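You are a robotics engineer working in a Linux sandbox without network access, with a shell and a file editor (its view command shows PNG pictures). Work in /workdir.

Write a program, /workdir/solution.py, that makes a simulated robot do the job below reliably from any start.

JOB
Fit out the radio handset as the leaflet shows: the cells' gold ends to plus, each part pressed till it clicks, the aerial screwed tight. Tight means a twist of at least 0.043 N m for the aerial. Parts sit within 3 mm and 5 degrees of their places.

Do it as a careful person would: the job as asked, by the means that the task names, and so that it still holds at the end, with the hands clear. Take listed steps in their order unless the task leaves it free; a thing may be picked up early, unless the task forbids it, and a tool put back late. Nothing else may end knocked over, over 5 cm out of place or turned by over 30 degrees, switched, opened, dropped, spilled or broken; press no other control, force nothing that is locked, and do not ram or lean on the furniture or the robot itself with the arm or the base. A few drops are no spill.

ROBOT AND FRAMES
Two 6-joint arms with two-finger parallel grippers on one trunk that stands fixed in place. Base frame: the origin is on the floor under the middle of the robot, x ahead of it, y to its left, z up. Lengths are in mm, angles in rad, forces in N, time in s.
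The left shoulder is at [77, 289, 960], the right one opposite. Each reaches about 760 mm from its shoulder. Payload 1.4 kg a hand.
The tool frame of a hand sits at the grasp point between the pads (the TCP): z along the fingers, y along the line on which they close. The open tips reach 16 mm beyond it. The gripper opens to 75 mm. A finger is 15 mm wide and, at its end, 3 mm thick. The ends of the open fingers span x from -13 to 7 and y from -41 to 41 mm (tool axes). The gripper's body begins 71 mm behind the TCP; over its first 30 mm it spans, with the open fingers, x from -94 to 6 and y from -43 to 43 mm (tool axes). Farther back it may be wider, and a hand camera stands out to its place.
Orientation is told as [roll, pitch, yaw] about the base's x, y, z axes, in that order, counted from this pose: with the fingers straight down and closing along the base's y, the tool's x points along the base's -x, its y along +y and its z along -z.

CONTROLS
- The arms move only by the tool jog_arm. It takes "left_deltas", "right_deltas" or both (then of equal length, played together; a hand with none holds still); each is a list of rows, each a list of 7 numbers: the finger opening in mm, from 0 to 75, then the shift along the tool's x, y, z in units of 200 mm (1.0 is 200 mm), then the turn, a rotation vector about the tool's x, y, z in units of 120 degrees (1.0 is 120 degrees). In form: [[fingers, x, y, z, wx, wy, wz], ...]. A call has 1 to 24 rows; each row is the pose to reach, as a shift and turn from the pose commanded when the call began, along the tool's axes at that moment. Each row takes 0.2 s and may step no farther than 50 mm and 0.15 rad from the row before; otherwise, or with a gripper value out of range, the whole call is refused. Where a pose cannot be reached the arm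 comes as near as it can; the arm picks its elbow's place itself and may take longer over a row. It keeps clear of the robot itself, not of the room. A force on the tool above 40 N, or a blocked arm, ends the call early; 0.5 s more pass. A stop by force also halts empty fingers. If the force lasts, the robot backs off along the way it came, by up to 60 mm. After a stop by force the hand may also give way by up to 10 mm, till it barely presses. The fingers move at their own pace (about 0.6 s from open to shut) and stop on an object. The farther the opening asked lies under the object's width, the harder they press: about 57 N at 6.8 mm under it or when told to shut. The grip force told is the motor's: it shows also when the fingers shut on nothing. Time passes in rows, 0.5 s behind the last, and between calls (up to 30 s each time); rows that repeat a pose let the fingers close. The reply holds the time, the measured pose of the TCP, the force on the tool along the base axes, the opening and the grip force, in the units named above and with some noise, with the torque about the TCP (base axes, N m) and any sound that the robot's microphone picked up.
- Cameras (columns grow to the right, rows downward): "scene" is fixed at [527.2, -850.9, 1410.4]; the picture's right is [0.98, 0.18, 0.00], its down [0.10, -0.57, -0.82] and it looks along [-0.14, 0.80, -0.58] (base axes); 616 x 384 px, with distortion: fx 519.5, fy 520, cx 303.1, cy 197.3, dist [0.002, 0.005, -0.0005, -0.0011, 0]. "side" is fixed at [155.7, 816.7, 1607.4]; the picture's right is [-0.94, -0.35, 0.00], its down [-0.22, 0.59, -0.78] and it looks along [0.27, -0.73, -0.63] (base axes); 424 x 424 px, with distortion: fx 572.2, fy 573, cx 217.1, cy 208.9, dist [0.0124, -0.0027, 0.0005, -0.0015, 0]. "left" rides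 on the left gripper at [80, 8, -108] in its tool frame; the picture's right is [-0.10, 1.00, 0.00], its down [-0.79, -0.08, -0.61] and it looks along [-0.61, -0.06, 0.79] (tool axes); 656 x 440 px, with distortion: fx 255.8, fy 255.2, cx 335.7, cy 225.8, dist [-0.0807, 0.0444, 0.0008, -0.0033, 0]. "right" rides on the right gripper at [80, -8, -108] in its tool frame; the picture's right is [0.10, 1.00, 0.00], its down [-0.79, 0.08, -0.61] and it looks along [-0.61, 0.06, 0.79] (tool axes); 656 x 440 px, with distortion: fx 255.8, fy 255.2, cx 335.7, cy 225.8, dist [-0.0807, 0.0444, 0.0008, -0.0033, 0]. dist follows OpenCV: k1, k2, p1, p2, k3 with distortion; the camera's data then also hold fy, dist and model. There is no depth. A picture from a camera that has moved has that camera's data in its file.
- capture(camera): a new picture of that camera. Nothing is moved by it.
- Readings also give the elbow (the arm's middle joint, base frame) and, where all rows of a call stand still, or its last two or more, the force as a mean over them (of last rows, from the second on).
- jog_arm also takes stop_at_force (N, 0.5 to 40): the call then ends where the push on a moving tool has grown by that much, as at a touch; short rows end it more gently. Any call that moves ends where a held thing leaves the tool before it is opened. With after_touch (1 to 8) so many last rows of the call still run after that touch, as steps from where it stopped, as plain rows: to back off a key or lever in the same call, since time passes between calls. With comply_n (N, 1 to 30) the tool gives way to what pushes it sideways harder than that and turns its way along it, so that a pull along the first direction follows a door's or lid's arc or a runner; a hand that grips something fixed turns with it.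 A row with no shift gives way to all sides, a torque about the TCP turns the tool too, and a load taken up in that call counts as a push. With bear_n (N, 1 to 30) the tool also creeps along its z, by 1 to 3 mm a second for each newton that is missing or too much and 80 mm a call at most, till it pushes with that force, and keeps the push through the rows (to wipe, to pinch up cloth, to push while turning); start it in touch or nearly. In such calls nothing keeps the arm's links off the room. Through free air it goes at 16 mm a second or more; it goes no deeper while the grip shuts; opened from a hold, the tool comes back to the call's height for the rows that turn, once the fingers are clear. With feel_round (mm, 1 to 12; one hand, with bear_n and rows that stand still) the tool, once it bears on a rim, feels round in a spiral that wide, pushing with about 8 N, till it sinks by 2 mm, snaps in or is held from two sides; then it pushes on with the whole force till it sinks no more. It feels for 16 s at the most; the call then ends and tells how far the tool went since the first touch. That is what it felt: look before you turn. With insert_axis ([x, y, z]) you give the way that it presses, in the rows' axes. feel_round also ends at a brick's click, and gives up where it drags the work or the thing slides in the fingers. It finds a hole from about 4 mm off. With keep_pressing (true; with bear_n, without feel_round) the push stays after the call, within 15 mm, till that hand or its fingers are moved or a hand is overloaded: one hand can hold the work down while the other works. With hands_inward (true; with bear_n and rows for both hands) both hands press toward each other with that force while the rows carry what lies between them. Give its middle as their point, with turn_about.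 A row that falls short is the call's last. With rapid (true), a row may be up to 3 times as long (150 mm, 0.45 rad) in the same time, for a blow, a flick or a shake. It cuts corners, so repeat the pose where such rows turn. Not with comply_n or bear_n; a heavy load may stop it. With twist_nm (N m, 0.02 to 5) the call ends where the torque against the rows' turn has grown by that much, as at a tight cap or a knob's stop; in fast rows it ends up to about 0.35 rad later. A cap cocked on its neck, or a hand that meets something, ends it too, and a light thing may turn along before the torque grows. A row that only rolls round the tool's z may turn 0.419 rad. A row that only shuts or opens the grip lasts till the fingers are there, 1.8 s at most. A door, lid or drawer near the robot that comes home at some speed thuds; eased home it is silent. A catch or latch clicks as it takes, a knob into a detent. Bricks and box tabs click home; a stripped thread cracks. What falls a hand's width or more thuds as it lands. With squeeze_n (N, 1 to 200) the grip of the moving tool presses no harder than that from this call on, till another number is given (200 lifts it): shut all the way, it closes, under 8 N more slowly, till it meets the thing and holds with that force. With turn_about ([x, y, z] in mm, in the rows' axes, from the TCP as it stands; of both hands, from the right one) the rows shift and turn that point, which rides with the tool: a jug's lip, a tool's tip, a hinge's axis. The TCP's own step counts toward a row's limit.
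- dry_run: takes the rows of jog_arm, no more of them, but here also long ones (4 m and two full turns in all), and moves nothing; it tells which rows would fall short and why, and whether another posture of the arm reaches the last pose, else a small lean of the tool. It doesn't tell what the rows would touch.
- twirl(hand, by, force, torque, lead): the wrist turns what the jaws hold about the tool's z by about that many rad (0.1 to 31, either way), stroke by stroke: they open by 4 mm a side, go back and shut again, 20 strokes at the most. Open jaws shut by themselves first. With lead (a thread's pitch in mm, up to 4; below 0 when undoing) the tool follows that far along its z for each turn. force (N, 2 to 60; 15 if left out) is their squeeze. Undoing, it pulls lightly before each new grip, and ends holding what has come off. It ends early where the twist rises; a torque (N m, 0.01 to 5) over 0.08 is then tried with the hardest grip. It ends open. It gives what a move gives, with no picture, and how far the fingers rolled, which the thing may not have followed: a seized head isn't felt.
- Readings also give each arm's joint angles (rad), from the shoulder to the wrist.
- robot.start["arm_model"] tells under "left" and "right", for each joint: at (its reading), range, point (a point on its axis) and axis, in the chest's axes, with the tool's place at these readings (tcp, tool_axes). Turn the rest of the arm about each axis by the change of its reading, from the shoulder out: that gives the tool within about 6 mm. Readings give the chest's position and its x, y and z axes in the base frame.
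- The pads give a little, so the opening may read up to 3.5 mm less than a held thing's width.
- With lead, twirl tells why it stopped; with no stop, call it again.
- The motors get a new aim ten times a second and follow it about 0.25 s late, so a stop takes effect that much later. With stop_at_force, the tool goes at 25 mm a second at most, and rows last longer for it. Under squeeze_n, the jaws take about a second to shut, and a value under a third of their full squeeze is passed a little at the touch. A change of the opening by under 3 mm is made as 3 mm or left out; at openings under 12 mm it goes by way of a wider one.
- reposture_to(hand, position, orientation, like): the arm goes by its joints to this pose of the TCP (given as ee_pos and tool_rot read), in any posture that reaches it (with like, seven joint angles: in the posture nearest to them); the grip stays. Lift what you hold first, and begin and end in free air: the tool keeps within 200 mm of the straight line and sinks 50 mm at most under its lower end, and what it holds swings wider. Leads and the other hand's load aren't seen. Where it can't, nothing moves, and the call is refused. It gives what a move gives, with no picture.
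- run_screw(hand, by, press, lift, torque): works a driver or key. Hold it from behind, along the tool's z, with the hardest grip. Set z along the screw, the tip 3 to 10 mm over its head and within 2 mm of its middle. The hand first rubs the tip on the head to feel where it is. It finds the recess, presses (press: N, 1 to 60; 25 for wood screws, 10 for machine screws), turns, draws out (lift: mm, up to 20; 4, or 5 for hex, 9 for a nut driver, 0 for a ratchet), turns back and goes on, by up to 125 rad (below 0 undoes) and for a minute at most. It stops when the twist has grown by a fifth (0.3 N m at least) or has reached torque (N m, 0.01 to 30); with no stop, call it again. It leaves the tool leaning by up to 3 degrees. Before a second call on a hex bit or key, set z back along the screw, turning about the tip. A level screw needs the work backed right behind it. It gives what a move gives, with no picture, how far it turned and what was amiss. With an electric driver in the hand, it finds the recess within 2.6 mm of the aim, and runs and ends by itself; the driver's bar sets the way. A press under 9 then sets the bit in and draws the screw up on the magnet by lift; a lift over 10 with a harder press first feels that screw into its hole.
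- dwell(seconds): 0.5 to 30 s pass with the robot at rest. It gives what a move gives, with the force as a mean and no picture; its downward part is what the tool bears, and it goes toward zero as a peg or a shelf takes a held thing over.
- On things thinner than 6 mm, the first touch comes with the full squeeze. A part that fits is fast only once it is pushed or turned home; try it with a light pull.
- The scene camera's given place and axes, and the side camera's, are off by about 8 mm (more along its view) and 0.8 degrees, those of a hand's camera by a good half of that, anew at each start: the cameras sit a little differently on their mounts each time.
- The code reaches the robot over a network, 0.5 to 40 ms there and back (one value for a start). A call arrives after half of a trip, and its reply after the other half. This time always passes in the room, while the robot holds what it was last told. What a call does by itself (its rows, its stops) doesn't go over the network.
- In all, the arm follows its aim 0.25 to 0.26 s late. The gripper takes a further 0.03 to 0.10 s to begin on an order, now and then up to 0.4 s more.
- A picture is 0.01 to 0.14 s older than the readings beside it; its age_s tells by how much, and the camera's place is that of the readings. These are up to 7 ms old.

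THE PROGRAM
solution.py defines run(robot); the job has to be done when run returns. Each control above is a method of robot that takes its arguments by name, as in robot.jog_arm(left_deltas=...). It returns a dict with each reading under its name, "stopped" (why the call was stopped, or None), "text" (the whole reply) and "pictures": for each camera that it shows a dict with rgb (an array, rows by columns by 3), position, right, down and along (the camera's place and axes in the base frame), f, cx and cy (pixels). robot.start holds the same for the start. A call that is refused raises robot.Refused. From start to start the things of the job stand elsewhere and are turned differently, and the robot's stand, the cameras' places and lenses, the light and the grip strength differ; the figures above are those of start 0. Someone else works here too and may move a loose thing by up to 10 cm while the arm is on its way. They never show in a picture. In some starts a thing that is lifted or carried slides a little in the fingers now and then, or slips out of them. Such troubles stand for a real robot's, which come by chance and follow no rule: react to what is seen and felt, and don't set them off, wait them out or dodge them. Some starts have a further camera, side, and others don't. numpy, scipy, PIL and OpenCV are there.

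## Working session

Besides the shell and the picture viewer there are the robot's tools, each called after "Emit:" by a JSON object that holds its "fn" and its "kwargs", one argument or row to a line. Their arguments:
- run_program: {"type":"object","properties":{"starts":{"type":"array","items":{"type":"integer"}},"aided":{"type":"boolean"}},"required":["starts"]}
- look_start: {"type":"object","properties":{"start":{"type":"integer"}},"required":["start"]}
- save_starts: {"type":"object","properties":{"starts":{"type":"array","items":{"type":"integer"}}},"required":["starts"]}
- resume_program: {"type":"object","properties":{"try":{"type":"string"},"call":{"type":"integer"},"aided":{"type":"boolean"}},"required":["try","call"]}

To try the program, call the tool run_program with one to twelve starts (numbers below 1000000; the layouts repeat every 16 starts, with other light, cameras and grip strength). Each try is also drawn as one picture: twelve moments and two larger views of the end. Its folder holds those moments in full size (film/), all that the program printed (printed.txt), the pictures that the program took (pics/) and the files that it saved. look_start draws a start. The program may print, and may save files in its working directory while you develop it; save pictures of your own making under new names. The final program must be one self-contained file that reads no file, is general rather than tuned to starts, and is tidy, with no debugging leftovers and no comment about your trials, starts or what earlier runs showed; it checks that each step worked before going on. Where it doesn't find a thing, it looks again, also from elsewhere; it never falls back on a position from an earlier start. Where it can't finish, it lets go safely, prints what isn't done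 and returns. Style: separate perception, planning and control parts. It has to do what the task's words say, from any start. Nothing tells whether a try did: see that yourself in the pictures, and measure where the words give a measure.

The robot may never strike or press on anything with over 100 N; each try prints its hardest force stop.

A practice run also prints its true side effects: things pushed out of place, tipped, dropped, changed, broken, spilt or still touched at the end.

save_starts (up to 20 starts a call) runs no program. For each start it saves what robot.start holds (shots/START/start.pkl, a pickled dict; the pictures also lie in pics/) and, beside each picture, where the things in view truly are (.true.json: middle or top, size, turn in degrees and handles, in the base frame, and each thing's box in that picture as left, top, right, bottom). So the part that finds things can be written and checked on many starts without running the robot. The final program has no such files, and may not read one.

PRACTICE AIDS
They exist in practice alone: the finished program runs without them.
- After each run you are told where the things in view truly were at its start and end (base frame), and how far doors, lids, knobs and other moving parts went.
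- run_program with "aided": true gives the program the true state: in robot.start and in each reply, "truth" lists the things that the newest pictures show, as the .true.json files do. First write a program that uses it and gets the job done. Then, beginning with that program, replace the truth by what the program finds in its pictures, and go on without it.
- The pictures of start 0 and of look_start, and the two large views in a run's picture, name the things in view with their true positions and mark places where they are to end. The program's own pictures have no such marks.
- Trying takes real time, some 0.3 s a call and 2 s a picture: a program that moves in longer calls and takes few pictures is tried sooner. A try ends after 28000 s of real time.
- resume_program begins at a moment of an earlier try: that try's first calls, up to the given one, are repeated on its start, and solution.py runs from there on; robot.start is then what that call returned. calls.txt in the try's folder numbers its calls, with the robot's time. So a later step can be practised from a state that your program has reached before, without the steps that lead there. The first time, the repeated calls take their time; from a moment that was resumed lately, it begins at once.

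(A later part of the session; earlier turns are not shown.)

```bash
cd /workdir && cat src/32_holds.py
```

```text
# ======================================================================================
# Planning: how to hold a part, and by way of which resting places it gets to its seat
# ======================================================================================

# the tool's pose in the part's frame, the width between the pads, and what speaks against it
Hold = collections.namedtuple("Hold", "tool width cost")
# how a part is to be taken; with a skew the closing fingers first turn it by that angle
Grip = collections.namedtuple("Grip", "cost side hold tool skew")
# where the tool takes a part, and the pose in which that comes to rest there; without one it goes into its seat
Goal = collections.namedtuple("Goal", "cost tool rest")
WIDE_OPEN = 75.0
FINGER_GAP = 6.0
RELAY_COST = 6.0
HOPELESS = 1e3
AERIAL_GRIP = np.array([0.0, 0.0, -33.0])
TURN_STEP, LONGEST_STROKE, SCREW_OPENING = np.radians(7.5), 13, 28.0


def tip_pose(spot, heading, lean, depth=0.0):
    """Tool pose whose fingertips reach so many mm beyond a spot."""
    return hand_pose(spot, heading, lean) @ pose(position=depth * Z - TIP_MIDDLE)


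def pinches(width, headings, leans, spots, depths, cost=0.0):
    """Holds for all of these headings, leans, spots and depths; the earlier depths are the better."""
    return [Hold(tip_pose(spot, heading, lean, depth), width, cost + 0.4 * rank)
            for heading in np.radians(headings) for lean in np.radians(leans)
            for spot in spots for rank, depth in enumerate(depths)]


def aerial_pinches(leans, spare=0.0):
    """Holds on the aerial's base, as deep as they may be if its top is to stay so many mm more off the palm."""
    depths = np.minimum(5.0, 74 - spare - (AERIAL.half[2] - AERIAL_GRIP[2]) * np.cos(np.radians(leans)))
    return [Hold(tip_pose(AERIAL_GRIP, 0.0, lean, depth), 14.5, 0.1 * (5 - depth))
            for lean, depth in zip(np.radians(leans), depths)]


def turns_about(axis, count):
    return turn(axis, np.linspace(0, 2 * np.pi, count, endpoint=False))


SOME_LEAN, FAR_LEAN = np.arange(-30, 46, 7.5), np.arange(20, 51, 5)
KNOB_HOLDS = pinches(17.5, [0], np.arange(-180, 180, 7.5), [(0, 0, 6.5)], [7, 3.5])
HOLDS = {
    CELL: (pinches(14, [0, 180], SOME_LEAN, [(0, 0, 0)], [4.5, 3, 2])
           + pinches(14, [0, 180], FAR_LEAN, [(-17, 0, 0), (17, 0, 0)], [3], 4.0)
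           + pinches(14, [0, 180], [35, 40, 44, 47, 50], [(-21, 0, 0), (21, 0, 0)], [2, 0], 7.0)
           + pinches(50, [90, 270], [0], [(0, 0, 0)], [3, 1.5], 2.0)),
    COVER: (pinches(53.8, [0, 180], SOME_LEAN, [(0, 0, 3)], [7])
            + pinches(64.8, [90, 270], SOME_LEAN, [(0, 0, 3)], [7], 0.4)
            + pinches(53.8, [0, 180], FAR_LEAN, [(-22, 0, 4), (22, 0, 4)], [5], 4.0)
            + pinches(64.8, [90, 270], FAR_LEAN, [(0, -17, 4), (0, 17, 4)], [5], 4.0)
            + pinches(53.8, [0, 180], FAR_LEAN[2:], [(-29, 0, 6), (29, 0, 6)], [4], 7.0)
            + pinches(64.8, [90, 270], FAR_LEAN[2:], [(0, -23, 6), (0, 23, 6)], [4], 7.0)),
    CRYSTAL: (pinches(16, [90], np.arange(-90, 90, 7.5), [(0, 0, 6)], [4, 2, 0])
              + pinches(16, [90], [-50, -45, -41], [(0, 0, 6)], [-2.5], 3.0)
              + [hold._replace(tool=turn(X, np.pi / 2) @ hold.tool)
                 for hold in pinches(24, [0], SOME_LEAN, [(0, 0, 0)], [2, 0], 1.0)
                 + pinches(24, [0], [40, 45, 49], [(-2, 0, 0)], [-2.5], 4.0)]),
    RED_KNOB: KNOB_HOLDS,
    BLUE_KNOB: KNOB_HOLDS,
    AERIAL: (aerial_pinches(np.r_[-135:-44:7.5, 22.5:136:7.5])
             + pinches(4.8, [0], np.r_[-120:-66:7.5, 67.5:136:7.5], [(0, 0, z) for z in (-8, 6, 20, 34)], [3, 1.5], 6.0)),
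}
SCREW_HOLDS = aerial_pinches([28, 34, 40, 46], 2.0)
# the turns of a part that make no difference to it
SYMMETRIES = {
    CELL: turns_about(X, 36),
    COVER: turns_about(Z, 2),
    CRYSTAL: np.concatenate([turns_about(Z, 2), turns_about(Z, 2) @ turn(X, np.pi)]),
    RED_KNOB: turns_about(Z, 36),
    BLUE_KNOB: turns_about(Z, 36),
    AERIAL: turns_about(Z, 36),
}


def pose_costs(model, tools, opening, world, boxes):
    """What speaks against bringing the tool down to each of these poses. Where the hand banks, its lower finger may
    brush the table till it shuts."""
    costs = np.full(tools.shape[:-2], HOPELESS)
    slant, bank = np.pi - tilt_of(tools), np.abs(tools[..., 2, 1])
    usable = (slant < 1.1) & (bank < 0.36)
    q = model.solve(tools[usable])
    room = np.minimum(model.room(q), model.room(model.solve(shift(z=25) @ tools[usable] @ shift(z=3))) + 0.02)
    centres, radii = arm_balls(model, q[room > 0.06], hand_balls(opening))
    usable[usable], room = room > 0.06, room[room > 0.06]
    radii = radii + np.clip(0.5 * (radii - 2.5), 0, 4)
    gap = np.minimum(clearance(centres, radii, boxes + robot_boxes(model.side), 5.0),
                     3 * (height_over(centres, radii, world.table) + FINGER_GAP * bank[usable]) + 0.5)
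    costs[usable] = np.where(gap > 0, 0.1 / (room - 0.03) + 1.5 * slant[usable] ** 2 + 8 * bank[usable]
                             + 1.5 / (np.abs(gap) + 0.5), HOPELESS)
    for T in world.mishaps[model.side]:
        apart = tools[usable] - T
        costs[usable] += 2.5 * ((np.linalg.norm(apart[:, :2, 3], axis=1) < 30)
                                & (np.linalg.norm(apart[:, :3, :3], axis=(1, 2)) < 0.45))
    return costs


def skewed_width(width, skew):
    """How far the fingers have to open for a part that lies askew between them."""
    return width / np.cos(skew) + 20 * np.abs(np.tan(skew))


def squared(held, planned):
    """A part's pose in the tool frame once the pads have centred it and lined it up as in the planned pose."""
    swing = untwist(held @ inverse(planned))[4]
    return shift(held[0, 3], planned[1, 3], held[2, 3]) @ turn(Y, swing) @ pose(planned[:3, :3])


def resting_places(world, part, count=6):
    """Poses in which a part may be put down for a new grip, on free spots between the other things."""
    kind, spots = part.kind, world.ground
    if part.in_way_of is not None:
        spots = spots[np.linalg.norm(spots - part.in_way_of, axis=1) > 220]
    gap = clearance(spots[:, None] + 8 * Z, np.array([np.linalg.norm(kind.half[:2])]), world.boxes(part),
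                    max(50.0, 2 * kind.half[2]))
    spots, gap = spots[gap > 14], gap[gap > 14]
    stretch = np.linalg.norm(spots[:, None, :2] - ARM_BASE[:2] * ((1, 1), (1, -1)), axis=-1)
    to_seat = np.linalg.norm(spots - (world.handset @ part.seat)[:3, 3], axis=1)
    worth = gap - np.maximum(stretch - 480, 0) @ (0.15, 0.15) - np.maximum(stretch.min(1) - 480, 0) - 0.05 * to_seat
    chosen = []
    while len(chosen) < count and len(spots):
        chosen.append(spots[worth.argmax()])
        keep = np.linalg.norm(spots - chosen[-1], axis=1) > 60
        spots, worth = spots[keep], worth[keep]
    if kind is CRYSTAL:
        chosen += [apply(T, other.half * Z) for other, T in world.others(part) if other is COVER]
    if kind is AERIAL and tilt_of(part.pose) < 0.3:
        rests = kind.rests[:1]
    elif kind.axis is Z:
        rests = [kind.rests[0], *(turns_about(Z, 8) @ kind.rests[-1])]
    else:
        headings = turn(Z, np.radians(np.arange(0, 360 if kind is CELL else 180, 22.5)))
        rests = [T @ rest for T in headings for rest in kind.rests[:2]]
    return np.array([pose(position=spot) @ rest for spot in chosen for rest in rests]).reshape(-1, 4, 4)


class Route:
    """The cheapest series of grips that brings a loose part to its seat, as if the things that are ignored were gone.
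    A part that is in another's way goes to a resting place first."""

    def __init__(self, models, world, part, *ignored):
        self.models, self.world, self.part = models, world, part
        self.holds, self.boxes = HOLDS[part.kind], world.boxes(part, *ignored)
        self.hold_cost = np.array([hold.cost for hold in self.holds])
        self.out_of_turn = 0.0 if part.in_way_of is None else HOPELESS

    def costs(self, side, places, holds, play=2 * FINGER_GAP, skew=0.0):
        """For each place and hold: the least cost over the part's symmetries, and the tool's pose for it."""
        if len(places) > 1 and len(places) * len(holds) > 500:
            halves = [self.costs(side, half, holds, play, skew) for half in np.array_split(places, 2)]
            return tuple(map(np.concatenate, zip(*halves)))
        tools = places[:, None, None] @ SYMMETRIES[self.part.kind] @ np.array([hold.tool for hold in holds])[:, None]
        if skew:
            tools = about(apply(tools, TIP_MIDDLE[None])[..., 0, :], skew) @ tools
        costs, widths = np.full(tools.shape[:3], HOPELESS), skewed_width(np.array([hold.width for hold in holds]), skew)
        for width in set(widths[widths < WIDE_OPEN - FINGER_GAP]):
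            costs[:, widths == width] = pose_costs(self.models[side], tools[:, widths == width],
                                                   min(width + play, WIDE_OPEN), self.world, self.boxes)
        return costs.min(-1), np.take_along_axis(tools, costs.argmin(-1)[..., None, None, None], 2)[:, :, 0]

    def seating(self, side, holds):
        """For each hold the cost of bringing the part to its best stop, and the tool's pose there."""
        costs, tools = self.costs(side, self.world.handset @ self.part.stops, holds, 5.0)
        off_centre = np.array([hold.cost > 3 for hold in holds])
        grazing_view = np.maximum(-tools[..., 2, 0] - 0.55, 0)
        costs = 1.5 * costs + 8 * off_centre + 30 * grazing_view
        return costs.min(0), tools[costs.argmin(0), np.arange(len(holds))]

    def seat_cost(self):
        return {side: self.seating(side, self.holds)[0] for side in self.models}

    def relays(self):
        """Resting places, what it costs to go on from each, and each arm's costs for each hold there."""
        places = resting_places(self.world, self.part)
        costs = {side: self.costs(side, places, self.holds)[0] for side in self.models}
        onward = np.full(len(places), HOPELESS)
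        for _ in range(3):
            onward = RELAY_COST + np.min([(costs[side] + self.hold_cost + self.finish(side, costs, onward)).min(1)
                                          for side in costs], 0)
        return places, onward, costs

    def finish(self, side, costs, onward, toll=0.0):
        """For each hold the cost of going on, to a resting place or, with a toll, to the seat."""
        return np.minimum(self.seat_cost[side] + toll, (costs[side] + onward[:, None]).min(0, initial=HOPELESS))

    def grips(self, skew, finish):
        """Each arm's best way to take the part."""
        for side in self.models:
            (costs,), (tools,) = self.costs(side, self.part.pose[None], self.holds, skew=skew)
            costs = costs + self.hold_cost + finish[side] + 8 * abs(skew)
            best = costs.argmin()
            yield Grip(costs[best], side, self.holds[best], tools[best], skew)

    def grip(self):
        """How best to take the part where it lies; None if there is no way."""
        cost = operator.attrgetter("cost")
        best = min(self.grips(0.0, self.seat_cost), key=cost)
        if best.cost + self.out_of_turn > RELAY_COST + 5:
            _, onward, costs = self.relays
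            finish = {side: self.finish(side, costs, onward, self.out_of_turn) for side in self.models}
            best = min((grip for skew in (0.0, -0.3, 0.3, -0.6, 0.6) for grip in self.grips(skew, finish)), key=cost)
        return best if best.cost < HOPELESS else None

    def relay(self, side, hold):
        """How best to put the part down from this hold; None if there is no way. As a last resort it is let go
        aslant, or a little over the table."""
        (rests, onward, _), kind = self.relays, self.part.kind
        rests = rests[:, None] @ SYMMETRIES[kind]
        for swing, height in itertools.product((0.0, 0.1, -0.1, 0.3, -0.3, 0.8, -0.8, 1.5, -1.5), (0.0, 4.0, 9.0)):
            aslant = rests @ turn(hold.tool[:3, 1], swing)
            tools = shift(z=kind.foot(rests) - kind.foot(aslant) + height) @ aslant @ hold.tool
            costs = pose_costs(self.models[side], tools, min(hold.width + 8, WIDE_OPEN), self.world, self.boxes)
            costs += np.minimum(onward, 100.0)[:, None] + 400.0 * bool(swing or height)
            if costs.min(initial=HOPELESS) < HOPELESS:
                best = np.unravel_index(costs.argmin(), costs.shape)
                return Goal(costs[best], tools[best], rests[best])
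        return None

    def destination(self, side, hold, trusted=True):
        """Where the part in this hold goes now; None if it can go nowhere. A hold that is not trusted is changed
        for another if that can be done."""
        (cost,), (tool,) = self.seating(side, [hold])
        goal = Goal(cost + self.out_of_turn + (0 if trusted else 0.3 * HOPELESS), tool, None)
        if goal.cost > RELAY_COST + 4 and (relay := self.relay(side, hold)) and relay.cost < goal.cost:
            return relay
        return goal if goal.cost < HOPELESS else None


def hindrance(models, world, part):
    """The loose part but for which a part could be brought to its seat, if there is one."""
    loose = [other for other in world.parts if other is not part and not other.seated and other.pose is not None]
    return next((other for other in loose if np.linalg.norm((other.pose - part.pose)[:2, 3]) < 220
                 and Route(models, world, part, other).grip()), None)


def lookouts(model, world, T, opening):
    """A pose over tool pose T, and then those farther back along the camera's line of sight that are free."""
    over = raised(model, T, 35)
    back = unit((over @ model.mount)[:3, 3] - apply(T, TIP_MIDDLE))
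    farther = raised(model, pose(position=np.outer((45, 100), back)) @ over, 0)
    return [over, *farther[pose_costs(model, farther, opening, world, world.boxes()) < HOPELESS]]


def widest_opening(model, grip, world, boxes):
    """The opening for the way down to a grip: as much play round the part as its neighbours allow."""
    width = skewed_width(grip.hold.width, grip.skew)
    openings = np.minimum(width + 2 * FINGER_GAP + np.array([8.0, 4.0, 0.0]), WIDE_OPEN)
    costs = [pose_costs(model, grip.tool[None], opening, world, boxes)[0] for opening in openings]
    return next(opening for opening, cost in zip(openings, costs) if cost < costs[-1] + 0.3)


def plan_poke(models, world, part, spot, opening):
    """The arm and the tool's pose, in the handset's frame, to press on a spot of a seated part, and the
    fingertips' lowest point; None if there is no way. A cell is straddled, since tips would slide off it."""
    headings = np.arange(0, 360, 180 if opening else 15)
    headings, leans, banks = np.radians(block(headings, np.arange(-22.5, 46, 7.5), (0, -7, 7, -13, 13, -19, 19))).T
    points = np.column_stack([TIP_MIDDLE[0] + 5.5 * np.sign(leans), 0 * leans, TIP + 0 * leans])
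    core = pose(position=spot - part.kind.half[2] * Z * bool(opening)) @ turn(Z, headings)
    tools = core @ turn(X, banks) @ inverse(core) @ hand_pose(spot, headings, leans) @ pose(position=-points)
    costs = {side: pose_costs(model, world.handset @ shift(z=2) @ tools, opening, world, world.boxes(part))
             + 2 * np.abs(leans) for side, model in models.items()}
    side = min(costs, key=lambda side: costs[side].min())
    best = costs[side].argmin()
    return (side, tools[best], points[best]) if costs[side][best] < HOPELESS else None


def next_aim(sight, misses):
    """Where to aim a part, from its seat's middle, after misses that each hold an aim and where the part came
    down on the rim. The flatter the camera's line of sight, the less sure is the seat's place along it."""
    spots, along = block(*[np.linspace(-5, 5, 41)] * 2), unit(sight[:2])
    doubt = 1.3 + 0.8 * min(np.linalg.norm(sight[:2]) / abs(sight[2]), 3.0)
    odds = (1 + (spots @ along / doubt) ** 2 + (spots @ (-along[1], along[0]) / 1.4) ** 2) ** -2
    for _, landing in misses:
        odds *= 1 - 0.82 * np.exp(-(np.linalg.norm(spots - landing, axis=1) / 1.25) ** 4)
    drift = sum(np.clip(landing - aim, -1.5, 1.5) for aim, landing in misses) / (len(misses) + 2)
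    return spots[ndimage.gaussian_filter(odds.reshape(41, 41), 3.0).argmax()] - drift


def best_stroke(model, world, part, tool):
    """Of the turns of a tool pose about the aerial's axis, the one from which the hand can turn on clockwise
    the best: that pose, the angle of the stroke and its worth."""
    tools = about((world.handset @ part.seat)[:3, 3], np.arange(0, 2 * np.pi - 0.01, TURN_STEP)) @ tool
    costs = pose_costs(model, shift(z=1.0) @ tools, SCREW_OPENING, world, world.boxes(part))
    ahead = np.array([np.roll(costs, step) for step in range(LONGEST_STROKE + 1)])
    open_way = np.cumprod(ahead < 8.0, 0)
    steps = open_way.sum(0) - 1
    worth = steps - 2 * (ahead * open_way).sum(0) / np.maximum(steps + 1, 1)
    best = np.where(steps < 0, -costs - HOPELESS, worth).argmax()
    return tools[best], max(steps[best], 0) * TURN_STEP, worth[best]


def plan_stroke(models, world, part):
    """The arm, the tool's first pose in the handset's frame and the angle of the best stroke for screwing
    the aerial in; None if there is none."""
    options = [(side, *best_stroke(models[side], world, part, world.handset @ shift(z=1.0) @ part.seat @ hold.tool))
               for side in models for hold in SCREW_HOLDS]
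    options = [option for option in options if option[2] > 0.35]
    if not options:
        return None
    side, tool, angle, _ = max(options, key=operator.itemgetter(3))
    return side, inverse(world.handset) @ tool, angle
```

```bash
cd /workdir && cat src/40_arm.py; cat src/31_clearance.py
```

```text
# ======================================================================================
# Control: one arm
# ======================================================================================

FRICTION = np.array([9.0, 28.0, 18.0, 16.0, 15.0, 13.0]) / 1000    # how far a moving joint trails its aim
STIFFNESS = np.array([80.0, 80.0, 80.0, 10.0, 10.0, 10.0]) * 1000  # N mm per rad
ELBOW_SAG = 0.009                                                  # how far the forearm's weight pulls it past its aim
RUN_UP = np.array([14.0, 25.0, 22.0, 25.0, 28.0, 25.0]) / 1000     # joint travel that makes a stroke repeatable


class Trouble(Exception):
    """A step did not go as it should."""


class Lost(Trouble):
    """A thing is not where it should be."""


# a fit to a poor picture may also fail in its arithmetic
SETBACKS = (Trouble, ValueError, IndexError, cv2.error)


class Arm:
    """An arm with its gripper and camera. It is aimed joint by joint, ahead of its friction."""

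    def __init__(self, robot, side):
        self.robot, self.side, self.opening = robot, side, WIDE_OPEN
        self.clicks, self.whites, self.stroke_bias = 0, [], np.zeros((2, 6))
        self._read(robot.start)
        self.aim, self.drive, self.aim_known = self.motors, np.zeros(6), False
        picture = robot.start["pictures"].get(side) or robot.capture(camera=side)["pictures"][side]
        self.model = ArmModel(side, inverse(forward(side, self.motors)) @ View(picture).pose)

    def _read(self, reply):
        side, self.reply = self.side, reply
        rotation = Rotation.from_euler("xyz", reply[side + "_tool_rot"]).as_matrix() @ FINGERS_DOWN
        self.motors = read_motors(side, pose(rotation, reply[side + "_ee_pos"]),
                                  np.delete(reply[side + "_joint angles"], 2))
        self.width = reply[side + "_width"]
        self.force = np.array(reply.get(side + "_mean force", reply[side + "_force"]), float)
        self.clicks += any(word in str(reply.get("heard", "")) for word in ("snap", "click"))

    @property
    def joints(self):
        return self.model.joints(self.motors, self.drive)

    @property
    def tool(self):
        return self.model.tool(self.joints)

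    def reach(self, T):
        """Joint angles for a true tool pose."""
        q = self.model.solve(T)
        if np.min(self.model.room(q)) < 0.01:
            raise Trouble("a pose is out of reach")
        return q

    def look(self):
        picture = self.robot.capture(camera=self.side)["pictures"][self.side]
        self.whites.append(white_of(picture))
        view = View(picture, np.median(self.whites, 0))
        view.pose, view.hidden = self.tool @ self.model.mount, hand_mask(view, self.model.mount, self.width)
        return view

    def regain_aim(self):
        """After a stop the robot's aim is no longer known: sets it anew where the tool is."""
        T = forward(self.side, self.motors)
        angles = Rotation.from_matrix(T[:3, :3] @ FINGERS_DOWN).as_euler("xyz")
        self.aim = self.motors
        try:
            self._read(self.robot.reposture_to(hand=self.side, position=T[:3, 3].tolist(), orientation=angles.tolist(),
                                               like=np.insert(self.motors, 2, 0.0).tolist()))
            self.aim_known = True
        except self.robot.Refused:
            self.aim_known = False

    def check_aim(self):
        """In free air the joints come close to their aims; if they do not, the robot is aiming elsewhere."""
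        #D log("      path lag", np.round((self.aim - self.motors) * 1000).astype(int), "%.2f" % (np.abs(self.aim - self.motors) / (2 * FRICTION + 0.012)).max())
        self.aim_known = self.aim_known and bool((np.abs(self.aim - self.motors) < 2 * FRICTION + 0.012).all())

    def play(self, aims, opening=None, watch=None, **options):
        """Sends motor aims as rows, with further rows between those that lie far apart. With a watch it goes in
        short bits, and calls that after each."""
        self.opening = self.opening if opening is None else float(np.clip(opening, 0, WIDE_OPEN))
        way = [self.aim]
        for aim in aims:
            step = jacobian(self.side, (aim + way[-1]) / 2) @ (aim - way[-1])
            count = int(max(np.linalg.norm(step[:3]) / 38, np.linalg.norm(step[3:]) / 0.12)) + 1
            way += list(np.linspace(way[-1], aim, count + 1)[1:])
        bit = 2 if watch else 24
        for first in range(1, len(way), bit):
            part, before = np.array(way[first:first + bit]), self.motors
            deltas = untwist(inverse(forward(self.side, self.aim)) @ forward(self.side, part))
            rows = np.insert(deltas / np.repeat([200, np.radians(120)], 3), 0, self.opening, axis=1)
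            try:
                self._read(self.robot.jog_arm(**{self.side + "_deltas": rows.tolist()}, **options))
            except self.robot.Refused as refusal:
                raise Trouble("the %s arm refused a move: %s" % (self.side, refusal))
            self.aim = part[-1]
            moved = np.abs(self.motors - before) > 0.004
            self.drive = np.where(moved | (len(part) > 5), np.tanh((self.aim - self.motors) / 0.003), self.drive)
            short = "".join(str(value).split("(")[0] for key, value in self.reply.items() if "out of reach" in key)
            #D if short or self.reply["stopped"]: log("   STOP", np.round(part * 1000).astype(int).tolist(), self.motors * 1000, {k: v for k, v in self.reply.items() if "reach" in k})
            self.aim_known = self.aim_known and not short
            if self.reply["stopped"] or str(len(rows)) in short.replace(",", " ").split():
                self.aim, self.aim_known = self.motors, False
                raise Trouble("the %s arm stopped: %s" % (self.side, self.reply["stopped"] or "out of reach"))
            if watch:
                watch()

    def follow(self, path, opening=None, step=45.0, watch=None):
        """Moves through joint angles, at most step mm a row and slower toward the end."""
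        if not self.aim_known:
            self.regain_aim()
        path = np.vstack([self.joints, path])
        run = np.append(0, np.cumsum(np.linalg.norm(np.diff(path, axis=0) * LEVERS, axis=1) + 1e-6))
        share = np.linspace(0, 1, int(1.4 * run[-1] / step) + 4)
        at = run[-1] * (1 - (1 - share) ** 1.4)
        way = np.stack([np.interp(at, run, column) for column in path.T], -1)
        drive = np.tanh(np.diff(way, axis=0) / np.diff(at)[:, None] * run[-1] / 0.004)
        aims = self.model.motors(way[1:], drive) + 0.85 * FRICTION * drive
        self.play([*aims, aims[-1]], opening, watch)

    def glide(self, T, opening=None, step=15.0):
        """Moves the tool along a straight line."""
        self.follow(self.reach(blend(self.tool, T, np.linspace(0, 1, 9)[1:])), opening, step)

    def grip(self, opening, **options):
        self.play([self.aim] * 3, opening, **options)

    def slopes(self, q, point):
        """Shift of a point of the tool, and the tool's turn, for each joint."""
        slopes = jacobian(self.side, q)
        slopes[:3] += np.cross(slopes[3:].T, forward(self.side, q)[:3, :3] @ point).T
        return np.vstack([self.model.base[:3, :3] @ slopes[:3], self.model.base[:3, :3] @ slopes[3:]])

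    def rest(self):
        """Aims that leave every joint where it is, held by its friction."""
        return self.motors + np.where(np.arange(6) == 2, -ELBOW_SAG, 0.3 * FRICTION * self.drive)

    def stroke(self, q, run):
        """Backs the joints off by their runs and brings them to q; those without a run rest."""
        signs, drive = np.sign(run), self.drive
        target, slot = self.model.motors(q, signs), (np.int32(signs < 0), np.arange(6))
        back, start, end = (np.where(signs, aim, self.rest()) for aim in (
            target - run + FRICTION * np.tanh((target - run - self.motors) / 0.01), target - run + 0.3 * signs * FRICTION,
            target + 0.8 * signs * FRICTION - self.stroke_bias[slot]))
        self.play([(self.aim + back) / 2, back, back, *np.linspace(start, end, 5), end, end])
        self.drive = np.where(signs, signs, drive)
        self.stroke_bias[slot] += 0.2 * np.abs(signs) * np.clip(self.motors - target, -0.01, 0.01)

    def run_from_above(self, q, point, height=16.0):
        """Runs for all joints that together bring a point of the tool straight down."""
        slopes, options = self.slopes(q, point)[:3], []
        for signs in block(*[(-1, 1)] * 6):
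            steps = slopes * signs * RUN_UP
            more, lack = optimize.nnls(np.vstack([steps, np.eye(6)]), np.append(-height * Z - steps.sum(1), np.zeros(6)))
            options.append((lack + 0.3 * np.maximum(steps[2] * (1 + more), 0).sum(), signs * RUN_UP * (1 + more)))
        return min(options, key=lambda option: option[0])[1]

    def settle(self, T, point, tolerance, tries=4):
        """Brings a point of the tool down to where it lies at pose T, with all joints; returns the miss."""
        if not self.aim_known:
            self.regain_aim()
        q = self.reach(T)
        for attempt in range(tries):
            self.stroke(q, self.run_from_above(q, point))
            miss = np.linalg.norm(apply(self.tool, point) - apply(T, point))
            if miss < tolerance * (1 + 0.2 * attempt):
                break
        return miss

    def landing(self, point, level):
        """Where a point of the tool meets a level if the shoulder alone lowers it."""
        place, way = apply(self.tool, point), self.slopes(self.joints, point)[:3, 1]
        return place + way * (level - place[2]) / way[2]

    def trim(self, point, goal, tolerance, tries=12):
        """Swings the wrist, or the elbow if the wrist would only do what the shoulder does, till the shoulder
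        alone would lower a point of the tool onto the goal."""
        slopes = self.slopes(self.joints, point)[:3]
        effects = slopes[:2] - np.outer(slopes[:2, 1] / slopes[2, 1], slopes[2])
        used = [3 if np.linalg.norm(effects[:, 3]) > 0.9 * abs(slopes[2, 3]) else 2, 4]
        self.play([self.rest()] * 2)
        for attempt in range(tries):
            error = (goal - self.landing(point, goal[2]))[:2]
            #D log("        trim", error, "%.1f" % (apply(self.tool, point)[2] - goal[2]), used)
            if np.linalg.norm(error) < tolerance * (1 + 0.1 * attempt):
                break
            q, run, steps = self.joints, np.zeros(6), np.linalg.solve(effects[:, used], error)
            needed = np.abs(steps) * np.linalg.norm(effects[:, used], axis=0) > 0.6 * tolerance
            q[used] += steps
            run[used] = needed * RUN_UP[used] * np.where(slopes[2, used] > 0, -1, 1)
            self.stroke(q, run)

    def lower(self, point, depth):
        """Lowers a point of the tool by the shoulder alone."""
        slope, drive, start = -self.slopes(self.joints, point)[2, 1], self.drive, self.rest()
        start[1] = self.motors[1] + 0.6 * FRICTION[1]
        goal, end = self.motors[1] + depth / slope, start + np.eye(6)[1] * (depth / slope + 0.2 * FRICTION[1])
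        self.play([*np.linspace(start, end, 4), end])
        for _ in range(2):
            if (goal - self.motors[1]) * slope > 0.8:
                self.play([self.aim + np.eye(6)[1] * (goal - self.motors[1])] * 2)
        self.drive = np.where(np.arange(6) == 1, 1.0, drive)

    def push(self, point, force, ahead=0.0):
        """Bears down on a point of the tool, which may give way by so many mm before the force fades."""
        slopes = self.slopes(self.joints, point)
        way = np.linalg.lstsq(slopes, np.append(-ahead * Z, np.zeros(3)), rcond=None)[0]
        aim = self.motors + way - force * slopes[2] / STIFFNESS
        drive = self.drive
        self.play([*np.linspace(self.aim, aim, 4)[1:], aim])
        self.drive = drive

    def relax(self):
        self.push(TIP_MIDDLE, 0.0)

    def wind(self, point, angle, press=0.0):
        """Turns the tool about the upright through one of its points while it bears down with a force.
        Returns the torque against the turn at its end."""
        angles = np.linspace(0, angle, int(abs(angle) / 0.08) + 3)
        q = self.reach(about(apply(self.tool, point), angles) @ self.tool)
        drive = np.tanh(np.diff(q, axis=0) / 0.001)
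        load = press * np.array([self.slopes(joints, point)[2] for joints in q[1:]]) / STIFFNESS
        aims = self.model.motors(q[1:], drive) + 0.85 * FRICTION * drive - load
        self.play([*aims, aims[-1]])
        return -np.sign(angle) * self.reply[self.side + "_wrist_torque"][2]


# ======================================================================================
# Planning: the things on the table, and how near the arm comes to them
# ======================================================================================

HANDSET_BODY = ((-85, 85), (-56, 56), (0, FACE))
# spans of what stands on the face: socket, boss, stud, and on each side stick, bay wall and cell clips
HANDSET_SOLIDS = ([((-51.5, -28.5), (33.5, 48.5), (FACE, 38)), ((-9, 9), (31, 49), (FACE, 34)),
                   ((-3, 3), (37, 43), (FACE, 42))]
                  + [span for x in (-1, 1) for span in (
                      ((60 * x - 11, 60 * x + 11), (-19, 3), (FACE, 37)),
                      ((60 * x - 3, 60 * x + 3), (-11, -5), (FACE, 54)),
                      ((28 * x - 2, 28 * x + 2), (-45, 3), (FACE, 46)),
                      ((18.5 * x - 3, 18.5 * x + 3), (-46, 4), (FACE, 40)),
                      ((10 * x - 1.5, 10 * x + 1.5), (-28.5, -13.5), (FACE, 41)))])
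# the coloured patches of the face
HANDSET_PATCHES = [("dark", block((-29.5, 29.5), (-46, 4), (FACE, 46))),
                   ("dark", block((-51.5, -28.5), (33.5, 48.5), (FACE, 38))),
                   ("dark", lathe((FACE, 9), (34, 9)) + (0, 40, 0))] + [
    patch for colour, middle in RINGS.items()
    for patch in ((colour, lathe((0, RING_RADIUS)) + middle), ("dark", lathe((0, 15), (12, 4)) + middle))]
DARKS = {"dark", "black", "green"}
LEAFLET_WIDTH = 440.0


class Part:
    """A part of the job: its seat in the handset's frame, and where it lies while it is loose.

    travel is its way from the seat's mouth to home; once within entered mm of home it is inside. The hand has
    to be able to bring it to one of its stops: cells go in aslant, and a push does the last few mm."""

    def __init__(self, name, kind, seat, travel, entered):
        self.name, self.kind, self.seat, self.travel, self.entered = name, kind, seat, travel, entered
        self.stops = (shift(z=6.6) @ seat @ turn(Y, np.array([0.245, -0.245])) if kind is CELL
                      else shift(z=0.25 * travel) @ seat[None])
        self.pose, self.in_way_of, self.seated, self.fitted, self.attempts = None, None, False, False, 0

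    def set_in(self):
        """Notes that the part is in its seat, and that no attempt has yet been made to get it home."""
        self.seated, self.attempts = True, 0


def job_parts():
    """The parts in the leaflet's order."""
    return [Part("first cell", CELL, shift(-0.3, -6, 41), 12.0, 4.5),
            Part("second cell", CELL, shift(-0.3, -36, 41), 12.0, 4.5),
            Part("cover", COVER, shift(0, -21, 41.25), 17.0, 8.0),
            Part("crystal", CRYSTAL, shift(-40, 41, 42), 8.0, 4.5),
            Part("red knob", RED_KNOB, shift(-60, -8, 54.1), 10.0, 5.0),
            Part("blue knob", BLUE_KNOB, shift(60, -8, 54.1), 10.0, 5.0),
            Part("aerial", AERIAL, shift(0, 40, 84), 8.0, 5.3)]


class World:
    """What is known about the table, and the poses of each tool at which something went wrong."""

    def __init__(self, handset):
        self.handset, self.table, self.parts = handset, handset[2, 3], job_parts()
        self.holder, self.leaflet, self.clutter, self.feet, self.ground = None, None, [], [], np.zeros((0, 3))
        self.mishaps = {side: [] for side in SIDES}

    @property
    def levels(self):
        return self.table, self.table + 2 * HOLDER.half[2]

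    def place_of(self, part):
        return self.handset @ part.seat if part.seated else part.pose

    def first_to_move(self, part):
        """Of the parts that are in another's way the nearest to the robot, or else the given part."""
        hindering = [other for other in self.parts if other.in_way_of is not None and other.pose is not None]
        return min(hindering, key=lambda other: other.pose[0, 3], default=part)

    def others(self, *parts):
        return [(other.kind, self.place_of(other)) for other in self.parts
                if other not in parts and self.place_of(other) is not None]

    def boxes(self, *without):
        boxes = [spanned(self.handset, *spans) for spans in [HANDSET_BODY] + HANDSET_SOLIDS] + self.clutter
        if self.leaflet is not None:
            boxes.append(self.leaflet)
        if self.holder is not None:
            boxes += [Box(self.holder, HOLDER.half), spanned(self.holder, (-27, 27), (-48, 48), (0, 15))]
        return boxes + [Box(T, kind.half) for kind, T in self.others(*without)]

    def level_at(self, point):
        """The height of the top that lies under a point."""
        if self.on_handset(shift(*point[:2], self.table + 2 * FACE)):
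            return self.table + FACE
        on_holder = self.holder is not None and within(point, [Box(self.holder, HOLDER.half + 200 * Z)], 0.0)
        return self.levels[int(on_holder)]

    def sightings(self, views, part, leniency):
        """Poses and matches of things like a part: first the plain ones, then those that may have merged with
        their lookalikes. A cell could pass for the aerial's base, so that is never sought among its lookalikes."""
        least = (0.45 if part.kind is CELL else 0.62) - leniency
        if part.kind is not AERIAL:
            yield from find_parts(views, part.kind, self.levels, least)
        yield from find_parts([view.hide([], self.lookalikes(part)) for view in views], part.kind, self.levels, least)
        if part.kind is AERIAL:
            views = [view.hide([points for _, points in self.patches(part)]) for view in views]
            yield from find_fallen_aerial(views, self.levels, self.level_at, 0.42 - 0.7 * leniency)

    def find_loose(self, views, parts, leniency):
        """Finds those of these like parts that are not seated. The nearer one is to be fitted first."""
        loose, found = [part for part in parts if not part.seated], []
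        seats = [self.place_of(part) for part in parts if part.seated]
        for T, _ in self.sightings(views, loose[0], leniency) if loose else ():
            #D log("  found", loose[0].kind.name, T[:3, 3], "tilt %.0f" % np.degrees(tilt_of(T)), "%.2f" % _)
            if all(np.linalg.norm((T - other)[:3, 3]) > 13 for other in seats + found):
                found.append(T)
            if len(found) == len(loose):
                break
        found.sort(key=lambda T: T[0, 3])
        found += [part.pose for part in loose if part.pose is not None and self.on_handset(part.pose)]
        for part, T in zip(loose, found + [None] * len(loose)):
            part.pose = T

    def take_stock(self, views, rng, leniency=0.0):
        """Finds the loose parts and what else is in the way."""
        for _, parts in itertools.groupby(self.parts, operator.attrgetter("kind")):
            self.find_loose(views, list(parts), leniency)
        if holders := find_parts(views, HOLDER, self.levels):
            self.holder = holders[0][0]
        if self.leaflet is None and (box := find_leaflet(views, self.table, rng)):
            self.feet += list(apply(box.pose, block((-1, 1), (-1,), (1,)) * box.half))
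            self.leaflet = box._replace(half=box.half + max(45.0, LEAFLET_WIDTH - 2 * box.half[0]) * X)
        self.clutter = []
        self.feet += [corner for box in self.boxes() if box is not self.leaflet
                      for corner in apply(box.pose, block(*[(-1, 1)] * 3) * box.half)]
        self.ground = find_ground(views, self.table, np.array(self.feet))
        self.clutter = find_clutter(views, self.table, self.boxes())

    def patches(self, part):
        """The coloured solids of the handset and of the other parts."""
        return ([(colour, apply(self.handset, points)) for colour, points in HANDSET_PATCHES]
                + [(colour, apply(T, points)) for kind, T in self.others(part) for colour, points in kind.pieces])

    def lookalikes(self, part):
        """For each colour of a part the other solids that look like that."""
        return [(own, [points for colour, points in self.patches(part) if colour == own or {own, colour} <= DARKS])
                for own, _ in part.kind.pieces if own]

    def isolate(self, view, part, T):
        """The view, blind to the solids that may hide a part at pose T or look like it."""
        eye, foot = view.pose[:3, 3], part.kind.foot(T)
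        before = [points for _, points in self.patches(part) if points[:, 2].max() > foot
                  and np.linalg.norm(points.mean(0) - eye) < np.linalg.norm(T[:3, 3] - eye)]
        return view.hide(before, self.lookalikes(part))

    def on_handset(self, T):
        return bool(within(T[:3, 3], [spanned(self.handset, *HANDSET_BODY[:2], (FACE, 150))], 0.0))


def finger_balls():
    """Centres and radii of balls that fill the finger on the tool's +y side, y counted from its pad."""
    balls = []
    for z in (13.8, 10.0, 5.5, 0.0, -7.0, -16.0, -27.0, -41.0, -58.0):
        back, front, thick = (np.interp(-z, -FINGER[:, 0], column) for column in FINGER[:, 1:].T)
        balls += [(x, thick / 2, z, thick / 2) for x in np.linspace(back + thick / 2, front - thick / 2, 4)]
    return np.array(balls)


FINGER_BALLS = finger_balls()
# the gripper's body, its motor, and its camera on a stalk
BODY_BALLS = np.array([(x, y, -86, 20) for x in (-8, -44, -80) for y in (-32, 0, 32)]
                      + [(-44, 0, -125, 38), (-44, 0, -166, 42), (88, -7, -118, 17), (88, 7, -118, 17)]
                      + [(x, 0, -120, 12) for x in (8, 33, 58)])


def hand_balls(opening):
    finger = FINGER_BALLS + (0, opening / 2, 0, 0)
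    return np.vstack([finger, finger * (1, -1, 1, 1), BODY_BALLS])


def part_balls(kind, T):
    """Balls that fill a part at pose T."""
    radius = min(kind.half.min(), 8.0)
    spots = block(*(np.linspace(radius - half, half - radius, int(half / radius + 0.5)) for half in kind.half))
    return np.column_stack([apply(T, spots), np.full(len(spots), radius)])


def arm_balls(model, q, balls):
    """Centres and radii of balls that ride with the tool, and of some along the forearm."""
    frames = [model.base @ frame for frame in link_poses(model.side, q)]
    elbow, knuckle, wrist = (frame[..., :3, 3] for frame in frames[2:5])
    links = np.stack([wrist, knuckle, (2 * knuckle + elbow) / 3, (knuckle + 2 * elbow) / 3], -2)
    return np.concatenate([apply(frames[-1], balls[:, :3]), links], -2), np.append(balls[:, 3], [45, 45, 55, 55])


def robot_boxes(side):
    """Boxes round the trunk's beam and round the parked hand of the other arm."""
    return [spanned(np.eye(4), (-155, 155), (-400, 400), (700, 895)),
            spanned(park_pose(side) @ shift(y=-2 * park_pose(side)[1, 3]), (-100, 110), (-60, 60), (-230, 20))]


def clearance(centres, radii, boxes, most=40.0):
    """For each set of balls the least distance to any of the boxes."""
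    least = np.full(centres.shape[:-2], most)
    low, high = (centres - radii[:, None]).min(-2), (centres + radii[:, None]).max(-2)
    for box in boxes:
        extent = np.abs(box.pose[:3, :3]) @ box.half + most
        near = ((low < box.pose[:3, 3] + extent) & (high > box.pose[:3, 3] - extent)).all(-1)
        beyond = np.abs(apply(inverse(box.pose), centres[near])) - box.half
        distance = np.sqrt((np.maximum(beyond, 0) ** 2).sum(-1)) + np.minimum(beyond.max(-1), 0) - radii
        least[near] = np.minimum(least[near], distance.min(-1))
    return least


def height_over(centres, radii, level):
    return (centres[..., 2] - radii).min(-1) - level


def outward(side, T):
    """The level direction from an arm's foot to a pose."""
    return unit((T[..., :3, 3] - ARM_BASE * (1, SIDES[side], 1)) * (1, 1, 0))


def raised(model, T, height):
    """Tool poses with the fingertips so much higher, leaning outward as far as the arm needs to reach them."""
    tips, axis = shift(z=height) @ T @ pose(position=TIP_MIDDLE), np.cross(outward(model.side, T), Z)
    poses = np.array([pose((turn(axis, lean) @ T)[..., :3, :3], tips[..., :3, 3]) @ pose(position=-TIP_MIDDLE)
                      for lean in np.arange(0, 0.7, 0.08)])
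    best = np.minimum(model.room(model.solve(poses)), 0.05).argmax(0)
    return np.take_along_axis(poses, best[None, ..., None, None], 0)[0]


def free_path(model, start, goal, balls, world, boxes):
    """Joint angles of a low way from start to goal that keeps clear of the boxes, or None."""
    def stations(q, steps):
        T = model.tool(q)
        out = outward(model.side, T)
        aside = pose(position=np.array(steps) @ (-out, np.cross(Z, out))) @ T
        qs = model.solve(raised(model, aside[:, None], np.array([0, 20, 40, 65, 95, 135, 190]))).reshape(-1, 6)
        return np.vstack([q, qs[1:][model.room(qs[1:]) > 0.03]])

    def gaps(way):
        centres, radii = arm_balls(model, way, balls)
        return (np.minimum(clearance(centres, radii, boxes), height_over(centres, radii, world.table)),
                centres[..., :len(balls), 2].min(-1) - world.table)

    def cost(a, b, count):
        a, b = np.broadcast_arrays(a, b)
        way = np.linspace(a, b, count, axis=-2)
        gap, rise = gaps(way)
        wanted = np.minimum(*(end_gap + 0.3 * np.linalg.norm((way - end) * LEVERS, axis=-1)
                              for end, end_gap in zip((start, goal), end_gaps)))
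        lack = np.maximum(np.minimum(wanted, 20.0) - gap, 0).max(-1)
        return np.linalg.norm((b - a) * LEVERS, axis=-1) * (1 + rise.mean(-1) / 200) + 60 * lack + 1e4 * (lack > 9)

    boxes = boxes + robot_boxes(model.side)
    end_gaps, count = gaps(np.array([start, goal]))[0], int(np.linalg.norm((goal - start) * LEVERS) / 35) + 5
    for steps in ([(0, 0), (50, 0), (120, 0)], block((0, 60), (0, -60, 60))):
        first, last = stations(start, steps), stations(goal, steps)
        total = cost(start, first, 8)[:, None] + cost(first[:, None], last, count) + cost(last, goal, 8)
        i, j = np.unravel_index(total.argmin(), total.shape)
        if total[i, j] < 1e4:
            return np.array([first[i], last[j], goal])
    return None
```

```bash
cd /workdir && ls runs/053_start220 | head -20; cat tools/lg.sh; grep -v 'held False\|handset moved\|path\| trim \|fits\|\[d' runs/053_start220/log.txt 2>/dev/null | cut -c1-220 | sed -n 1,140p
```

```text
calls.txt
d001_part.jpg
d001_part.pkl
d002_part.jpg
d002_part.pkl
d003_part.jpg
d003_part.pkl
d004_held.jpg
d004_held.pkl
d005_held.jpg
d005_held.pkl
d006_held.jpg
d006_held.pkl
d007_part.jpg
d007_part.pkl
d008_part.jpg
d008_part.pkl
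d009_part.jpg
d009_part.pkl
d010_part.jpg
#!/bin/bash
# lg.sh RUN [from-pattern [lines]]
f=$(ls -d /workdir/runs/$1* | tail -1)/log.txt
python3 - "$f" "$2" "${3:-400}" <<'PY'
import sys,re
s=open(sys.argv[1]).read()
s=re.sub(r' +fits (\[.*\])\n +\[(d\d+)\]\n(.*)',r'\3 \1 \2',s); s=re.sub(r' +\[(d\d+)\]\n(.*)',r'\2 \1',s); s=re.sub(r'\[ +','[',s); s=re.sub(r'(?<=\S) +',' ',s)
L=s.split('\n'); i=next((k for k,l in enumerate(L) if re.search(sys.argv[2],l)),0)
print('\n'.join(l[:190] for l in L[i:i+int(sys.argv[3])]))
PY
calibrated 18 misfit 0.71 [343.5  84.2 740.0] -146.57052324080138 [True, True]
  found cell [466.1 -95.3 746.4] tilt 0 0.90
  found cell [ 299.7 -201.8  746.8] tilt 1 0.90
  found cover [519.7  26.7 751.0] tilt 0 1.00
  found crystal [548.3 188.5 744.0] tilt 90 1.00
  found red knob [536.3 144.7 749.7] tilt 0 1.00
  found blue knob [620.3  83.3 749.7] tilt 0 1.00
  found aerial [291.5 -88.9 798.0] tilt 0 0.98
  @74 
  take first cell right cost 1.5 lean 7 skew 0.0 opening 34 [ 299.7 -201.8  746.8]
    part [-0.1 -0.6 -0.2  0.1  0.0 -0.0]
    part [-0.1  0.1 -0.3  0.1  0.1  0.2]
    part [-0.1 -0.1 -0.2  0.2  0.1 -0.3]
    width 12.9 of 14.0 [ 0.5 -2.8  0.3  0.5  0.1 -0.6]
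  @90 
  deliver first cell seat lean 21 [336.5  86.5 798.5] cost 1
    in 1 [-4.2 -0.1  6.5 -0.1  0.2  0.2] [0.3 0.7 2.0] w 12.7 
    3.5 [-0.4  0.5  0.8 -0.0  0.7 -0.3] [ 4.4  5.5 -1.5] w 12.7 
    -2.0 [ 0.0 -0.0 -1.4 -0.3  0.8 -0.2] [3.0 2.2 0.3] w 12.7 
  @103 
  poke first cell left 0.0 lean 0
    8 [-3.8  5.6  1.6] [ 1.1 -0.8  7.0] 
    14 [-4.0  5.1 -1.5] [-1.6  0.6 10.6] snap
FITTED first cell clock 262.9
  @123 
  take second cell left cost 1.9 lean 23 skew 0.0 opening 34 [466.1 -95.3 746.4]
    part [ 5.5 -2.3  0.1 -0.2 -0.1 -0.4]
    part [ 0.3 -0.8 -0.1 -0.1 -0.0  0.4]
    part [-0.2 -0.0 -0.2 -0.0 -0.0 -0.1]
    part [ 0.6 -0.1 -0.1 -0.1 -0.0 -0.8]
    width 12.9 of 14.0 [ 1.4  5.3 -3.3 -0.6  0.1 -1.7]
  @144 
  deliver second cell seat lean 7 [318.8 111.4 803.0] cost 1
    in -1 [ 2.6  0.2  4.4 -0.1 -0.2 -0.1] [0.4 0.7 1.5] w 12.7 
    3.5 [-4.3 -1.8  1.2 -0.4 -0.3  0.3] [-2.8  0.9  0.0] w 12.7 
    -2.0 [-3.1 -1.0 -3.8 -0.3 -0.3  0.2] [0.4 0.1 1.6] w 12.7 
  @161 
  poke second cell left 0.0 lean 0
    8 [-1.1  4.1  2.9] [-1.7  0.1  7.2] 
    14 [-1.3  3.7  2.1] [-1.8  0.0 11.6] 
    20 [-0.2  3.2 -2.8] [ 0.2 -0.9 15.5] snap
FITTED second cell clock 366.0
  @177 
  take cover left cost 1.5 lean 15 skew 0.0 opening 74 [519.7  26.7 751.0]
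    part [ 8.0  1.8  0.2 -0.0 -0.1  0.3]
    part [-0.1 -0.3  0.4  0.0 -0.1 -0.0]
    width 53.3 of 53.8 [-0.2  0.2 -1.3  0.2 -0.2 -0.3]
  @187 
  deliver cover seat lean 15 [330.4 101.1 798.0] cost 1
    trimmed [-0.6  3.0 23.0] [-0.0 -0.3 -0.3] [-1.6  1.4 -0.3] w 53.3 
    lowered [ 1.0 -0.7 15.1] [-1.4 -1.0 -0.3] [-3.5  2.8  2.2] w 53.3 
    sunk [ 0.8 -1.0 13.1] [-1.5 -0.9 -0.2] [-3.1  1.3 17.2] w 53.3 
    try [0.0 0.0] sight [-1.0  0.1] height 13.1
    pull [ 1.5 -1.8 20.3] [-1.6  1.1 20.8] [ 0.8 -0.3 -3.0]
    trimmed [-1.6  4.0 23.8] [ 0.1 -0.2  0.0] [-1.9  2.1  0.0] w 53.3 
    lowered [-0.8 -0.6 14.0] [-1.4 -0.6  0.0] [-2.7  1.9  0.4] w 53.3 
    sunk [-1.3  0.3  0.1] [-1.2 -0.3 -0.0] [-1.3  0.6  4.8] w 53.3 
    try [-0.8  0.5] sight [-1.0  0.1] height 0.1
    10 [-0.5 -0.0 -0.6] [-1.3 -0.3 -0.1] [-1.5  0.7  7.7] w 53.3 
    16 [ 0.3 -0.2 -1.8] [-1.3 -0.4 -0.2] [-0.7  0.5 13.2] w 53.3 
    22 [ 1.1 -0.2 -3.3] [-1.2 -0.6 -0.3] [-1.5  4.3 18.6] w 53.3 snap
FITTED cover clock 442.9
  @218 
  take crystal left cost 10.7 lean 38 skew 0.0 opening 36 [548.3 188.5 744.0]
    part [ 2.5 -0.6 -0.0  0.1 -0.0  0.7]
    part [ 0.1 -1.0  0.1  0.1 -0.0 -0.5]
    width 15.3 of 16.0 [-2.3  2.8 -0.2 -0.6 -0.1 -0.3]
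  @230 
  deliver crystal relay lean -52 [335.8 114.0 818.1] cost 9
  @239 
  take crystal left cost 1.1 lean 0 skew 0.0 opening 36 [331.5 100.3 804.7]
    part [ 0.4 -0.2 -0.0 -0.1  0.0  0.1]
    part [-0.5  0.2 -0.0 -0.0  0.0  0.1]
    width 15.0 of 16.0 [-0.5  1.2  1.5  0.2  0.0  0.1]
    pull [ 0.5 -2.9 18.9] [-1.9  2.0 20.2] [ 1.1 -0.2 -1.8]
  @253 
  deliver crystal seat lean -1 [399.1  71.0 800.1] cost 1
    trimmed [-1.3  3.4 15.8] [-0.0  0.2 -0.3] [-2.0  1.8  0.3] w 15.0 
    lowered [ 0.5 -0.6  3.6] [-1.5 -0.4 -0.3] [-4.2  3.4  1.5] w 15.0 
    sunk [-0.1  0.1  0.3] [-1.3 -0.5 -0.2] [-1.0  1.2  2.4] w 15.0 
    try [0.0 0.0] sight [0.1 1.0] height 0.3
    10 [ 0.5  1.0 -0.9] [-1.1 -0.6 -0.3] [-1.6  1.6  7.6] w 15.0 
    16 [ 1.2  1.6 -2.8] [-1.1 -0.8 -0.2] [ 2.3 -1.9 17.1] w 15.0 snap
FITTED crystal clock 544.5
  @270 
  take red knob left cost 1.1 lean 0 skew 0.0 opening 38 [536.3 144.7 749.7]
    part [ 5.9  2.9  0.0 -0.0  0.0 -0.5]
    part [ 0.5 -0.3  0.0 -0.1  0.0 -0.2]
    width 16.9 of 17.5 [-0.8 -0.7 -1.1  0.5  0.1 -0.3]
  @282 
  deliver red knob seat lean 0 [389.6 123.4 813.2] cost 1
    trimmed [-1.2  2.6 16.8] [-0.3 -0.2 -0.0] [-2.1  1.3  0.2] w 16.9 
    lowered [ 1.3 -0.6  7.4] [-1.5 -0.9 -0.1] [-3.7  2.9  1.2] w 16.9 
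    sunk [ 1.1 -0.0  6.4] [-1.4 -0.8 -0.1] [ 0.6 -2.4  7.8] w 16.9 
    try [0.0 0.0] sight [-0.7  0.7] height 6.4
    pull [ 1.3 -2.0 17.7] [-2.5  1.7 19.4] [-0.1  0.3 -2.6]
    trimmed [-1.9  2.6 15.6] [-0.1 -0.3  0.0] [-1.2  1.3  0.3] w 16.9 
    lowered [ 0.1 -0.1  7.6] [-1.1 -0.9  0.0] [-2.3  1.3  1.0] w 16.9 
    sunk [ 1.0  1.4 -1.7] [-0.8 -0.9 -0.2] [ 0.7 -1.0  5.2] w 16.9 
    try [-0.7  0.4] sight [-0.7  0.7] height -1.7
    10 [ 0.9  1.4 -2.4] [-0.9 -0.6 -0.3] [ 0.4 -0.9  6.7] w 16.9 
    16 [ 0.5  1.3 -3.7] [-0.9 -0.6 -0.3] [ 1.6 -0.3 13.5] w 16.9 
    22 [ 0.6  1.5 -5.1] [-1.0 -0.6 -0.3] [ 0.4  0.5 19.6] w 16.9 
    28 [ 0.3  1.1 -7.1] [-1.0 -0.5 -0.2] [ 0.8 -0.2 26.5] w 16.9 snap
FITTED red knob clock 615.6
  @311 
  take blue knob left cost 2.3 lean 30 skew 0.0 opening 38 [620.3  83.3 749.7]
    part [9.0 3.0 0.1 0.0 0.0 1.9]
    part [ 3.3 -0.7  0.4  0.0 -0.0 -0.1]
    part [ 1.0  1.9  0.2  0.0 -0.0 -1.1]
    part [-0.2 -0.2  0.2  0.0 -0.0 -0.3]
    width 16.7 of 17.5 [-0.5  1.2  1.0 -0.0 -0.1 -0.2]
  @330 
  deliver blue knob seat lean 30 [289.6  59.5 809.5] cost 1
    trimmed [-0.2  3.3 16.3] [-0.1  0.1 -0.2] [-1.1  1.0  0.5] w 16.7 
    lowered [ 1.8 -1.9  5.6] [-2.0 -0.5 -0.2] [-2.1  1.3  1.7] w 16.7 
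    sunk [ 2.0 -2.5  4.2] [-2.1 -0.5 -0.3] [-1.7  3.1 11.1] w 16.7 
    try [0.0 0.0] sight [0.8 0.6] height 4.2
    10 [ 1.7 -3.6  4.1] [-2.3 -0.4 -0.2] [-1.3  1.8 11.6] w 16.7 
    16 [ 2.6 -4.2  2.9] [-2.5 -0.4 -0.4] [ 0.6  1.4 18.0] w 16.7 
    22 [ 4.6 -7.0  1.4] [-3.0 -0.6 -0.6] [ 0.1  1.3 21.6] w 16.7 
    28 [  5.1 -10.3  -2.4] [-3.9 -0.8 -0.5] [-0.3  0.1 25.5] w 16.7 
  @357 
  poke blue knob left 0.0 lean 0
    8 [ 2.0  1.5 -9.0] [-1.0 -0.1  2.6] 
  @369 
  poke blue knob left 0.0 lean 0
    8 [ -0.1   5.7 -10.0] [0.5 0.1 1.5] 
  @381 
  poke blue knob left -0.0 lean 0
    8 [-2.9 -1.5 -8.8] [0.2 0.7 2.3] 
  @393 
  poke blue knob left 0.0 lean 0
    8 [-2.5 -3.1 -9.0] [0.5 1.0 1.7] 
  @405 
  TROUBLE: takes it out again
  @405 
  take blue knob left cost 1.0 lean 0 skew 0.0 opening 38 [288.1  57.7 799.7]
    part None
    part None
```

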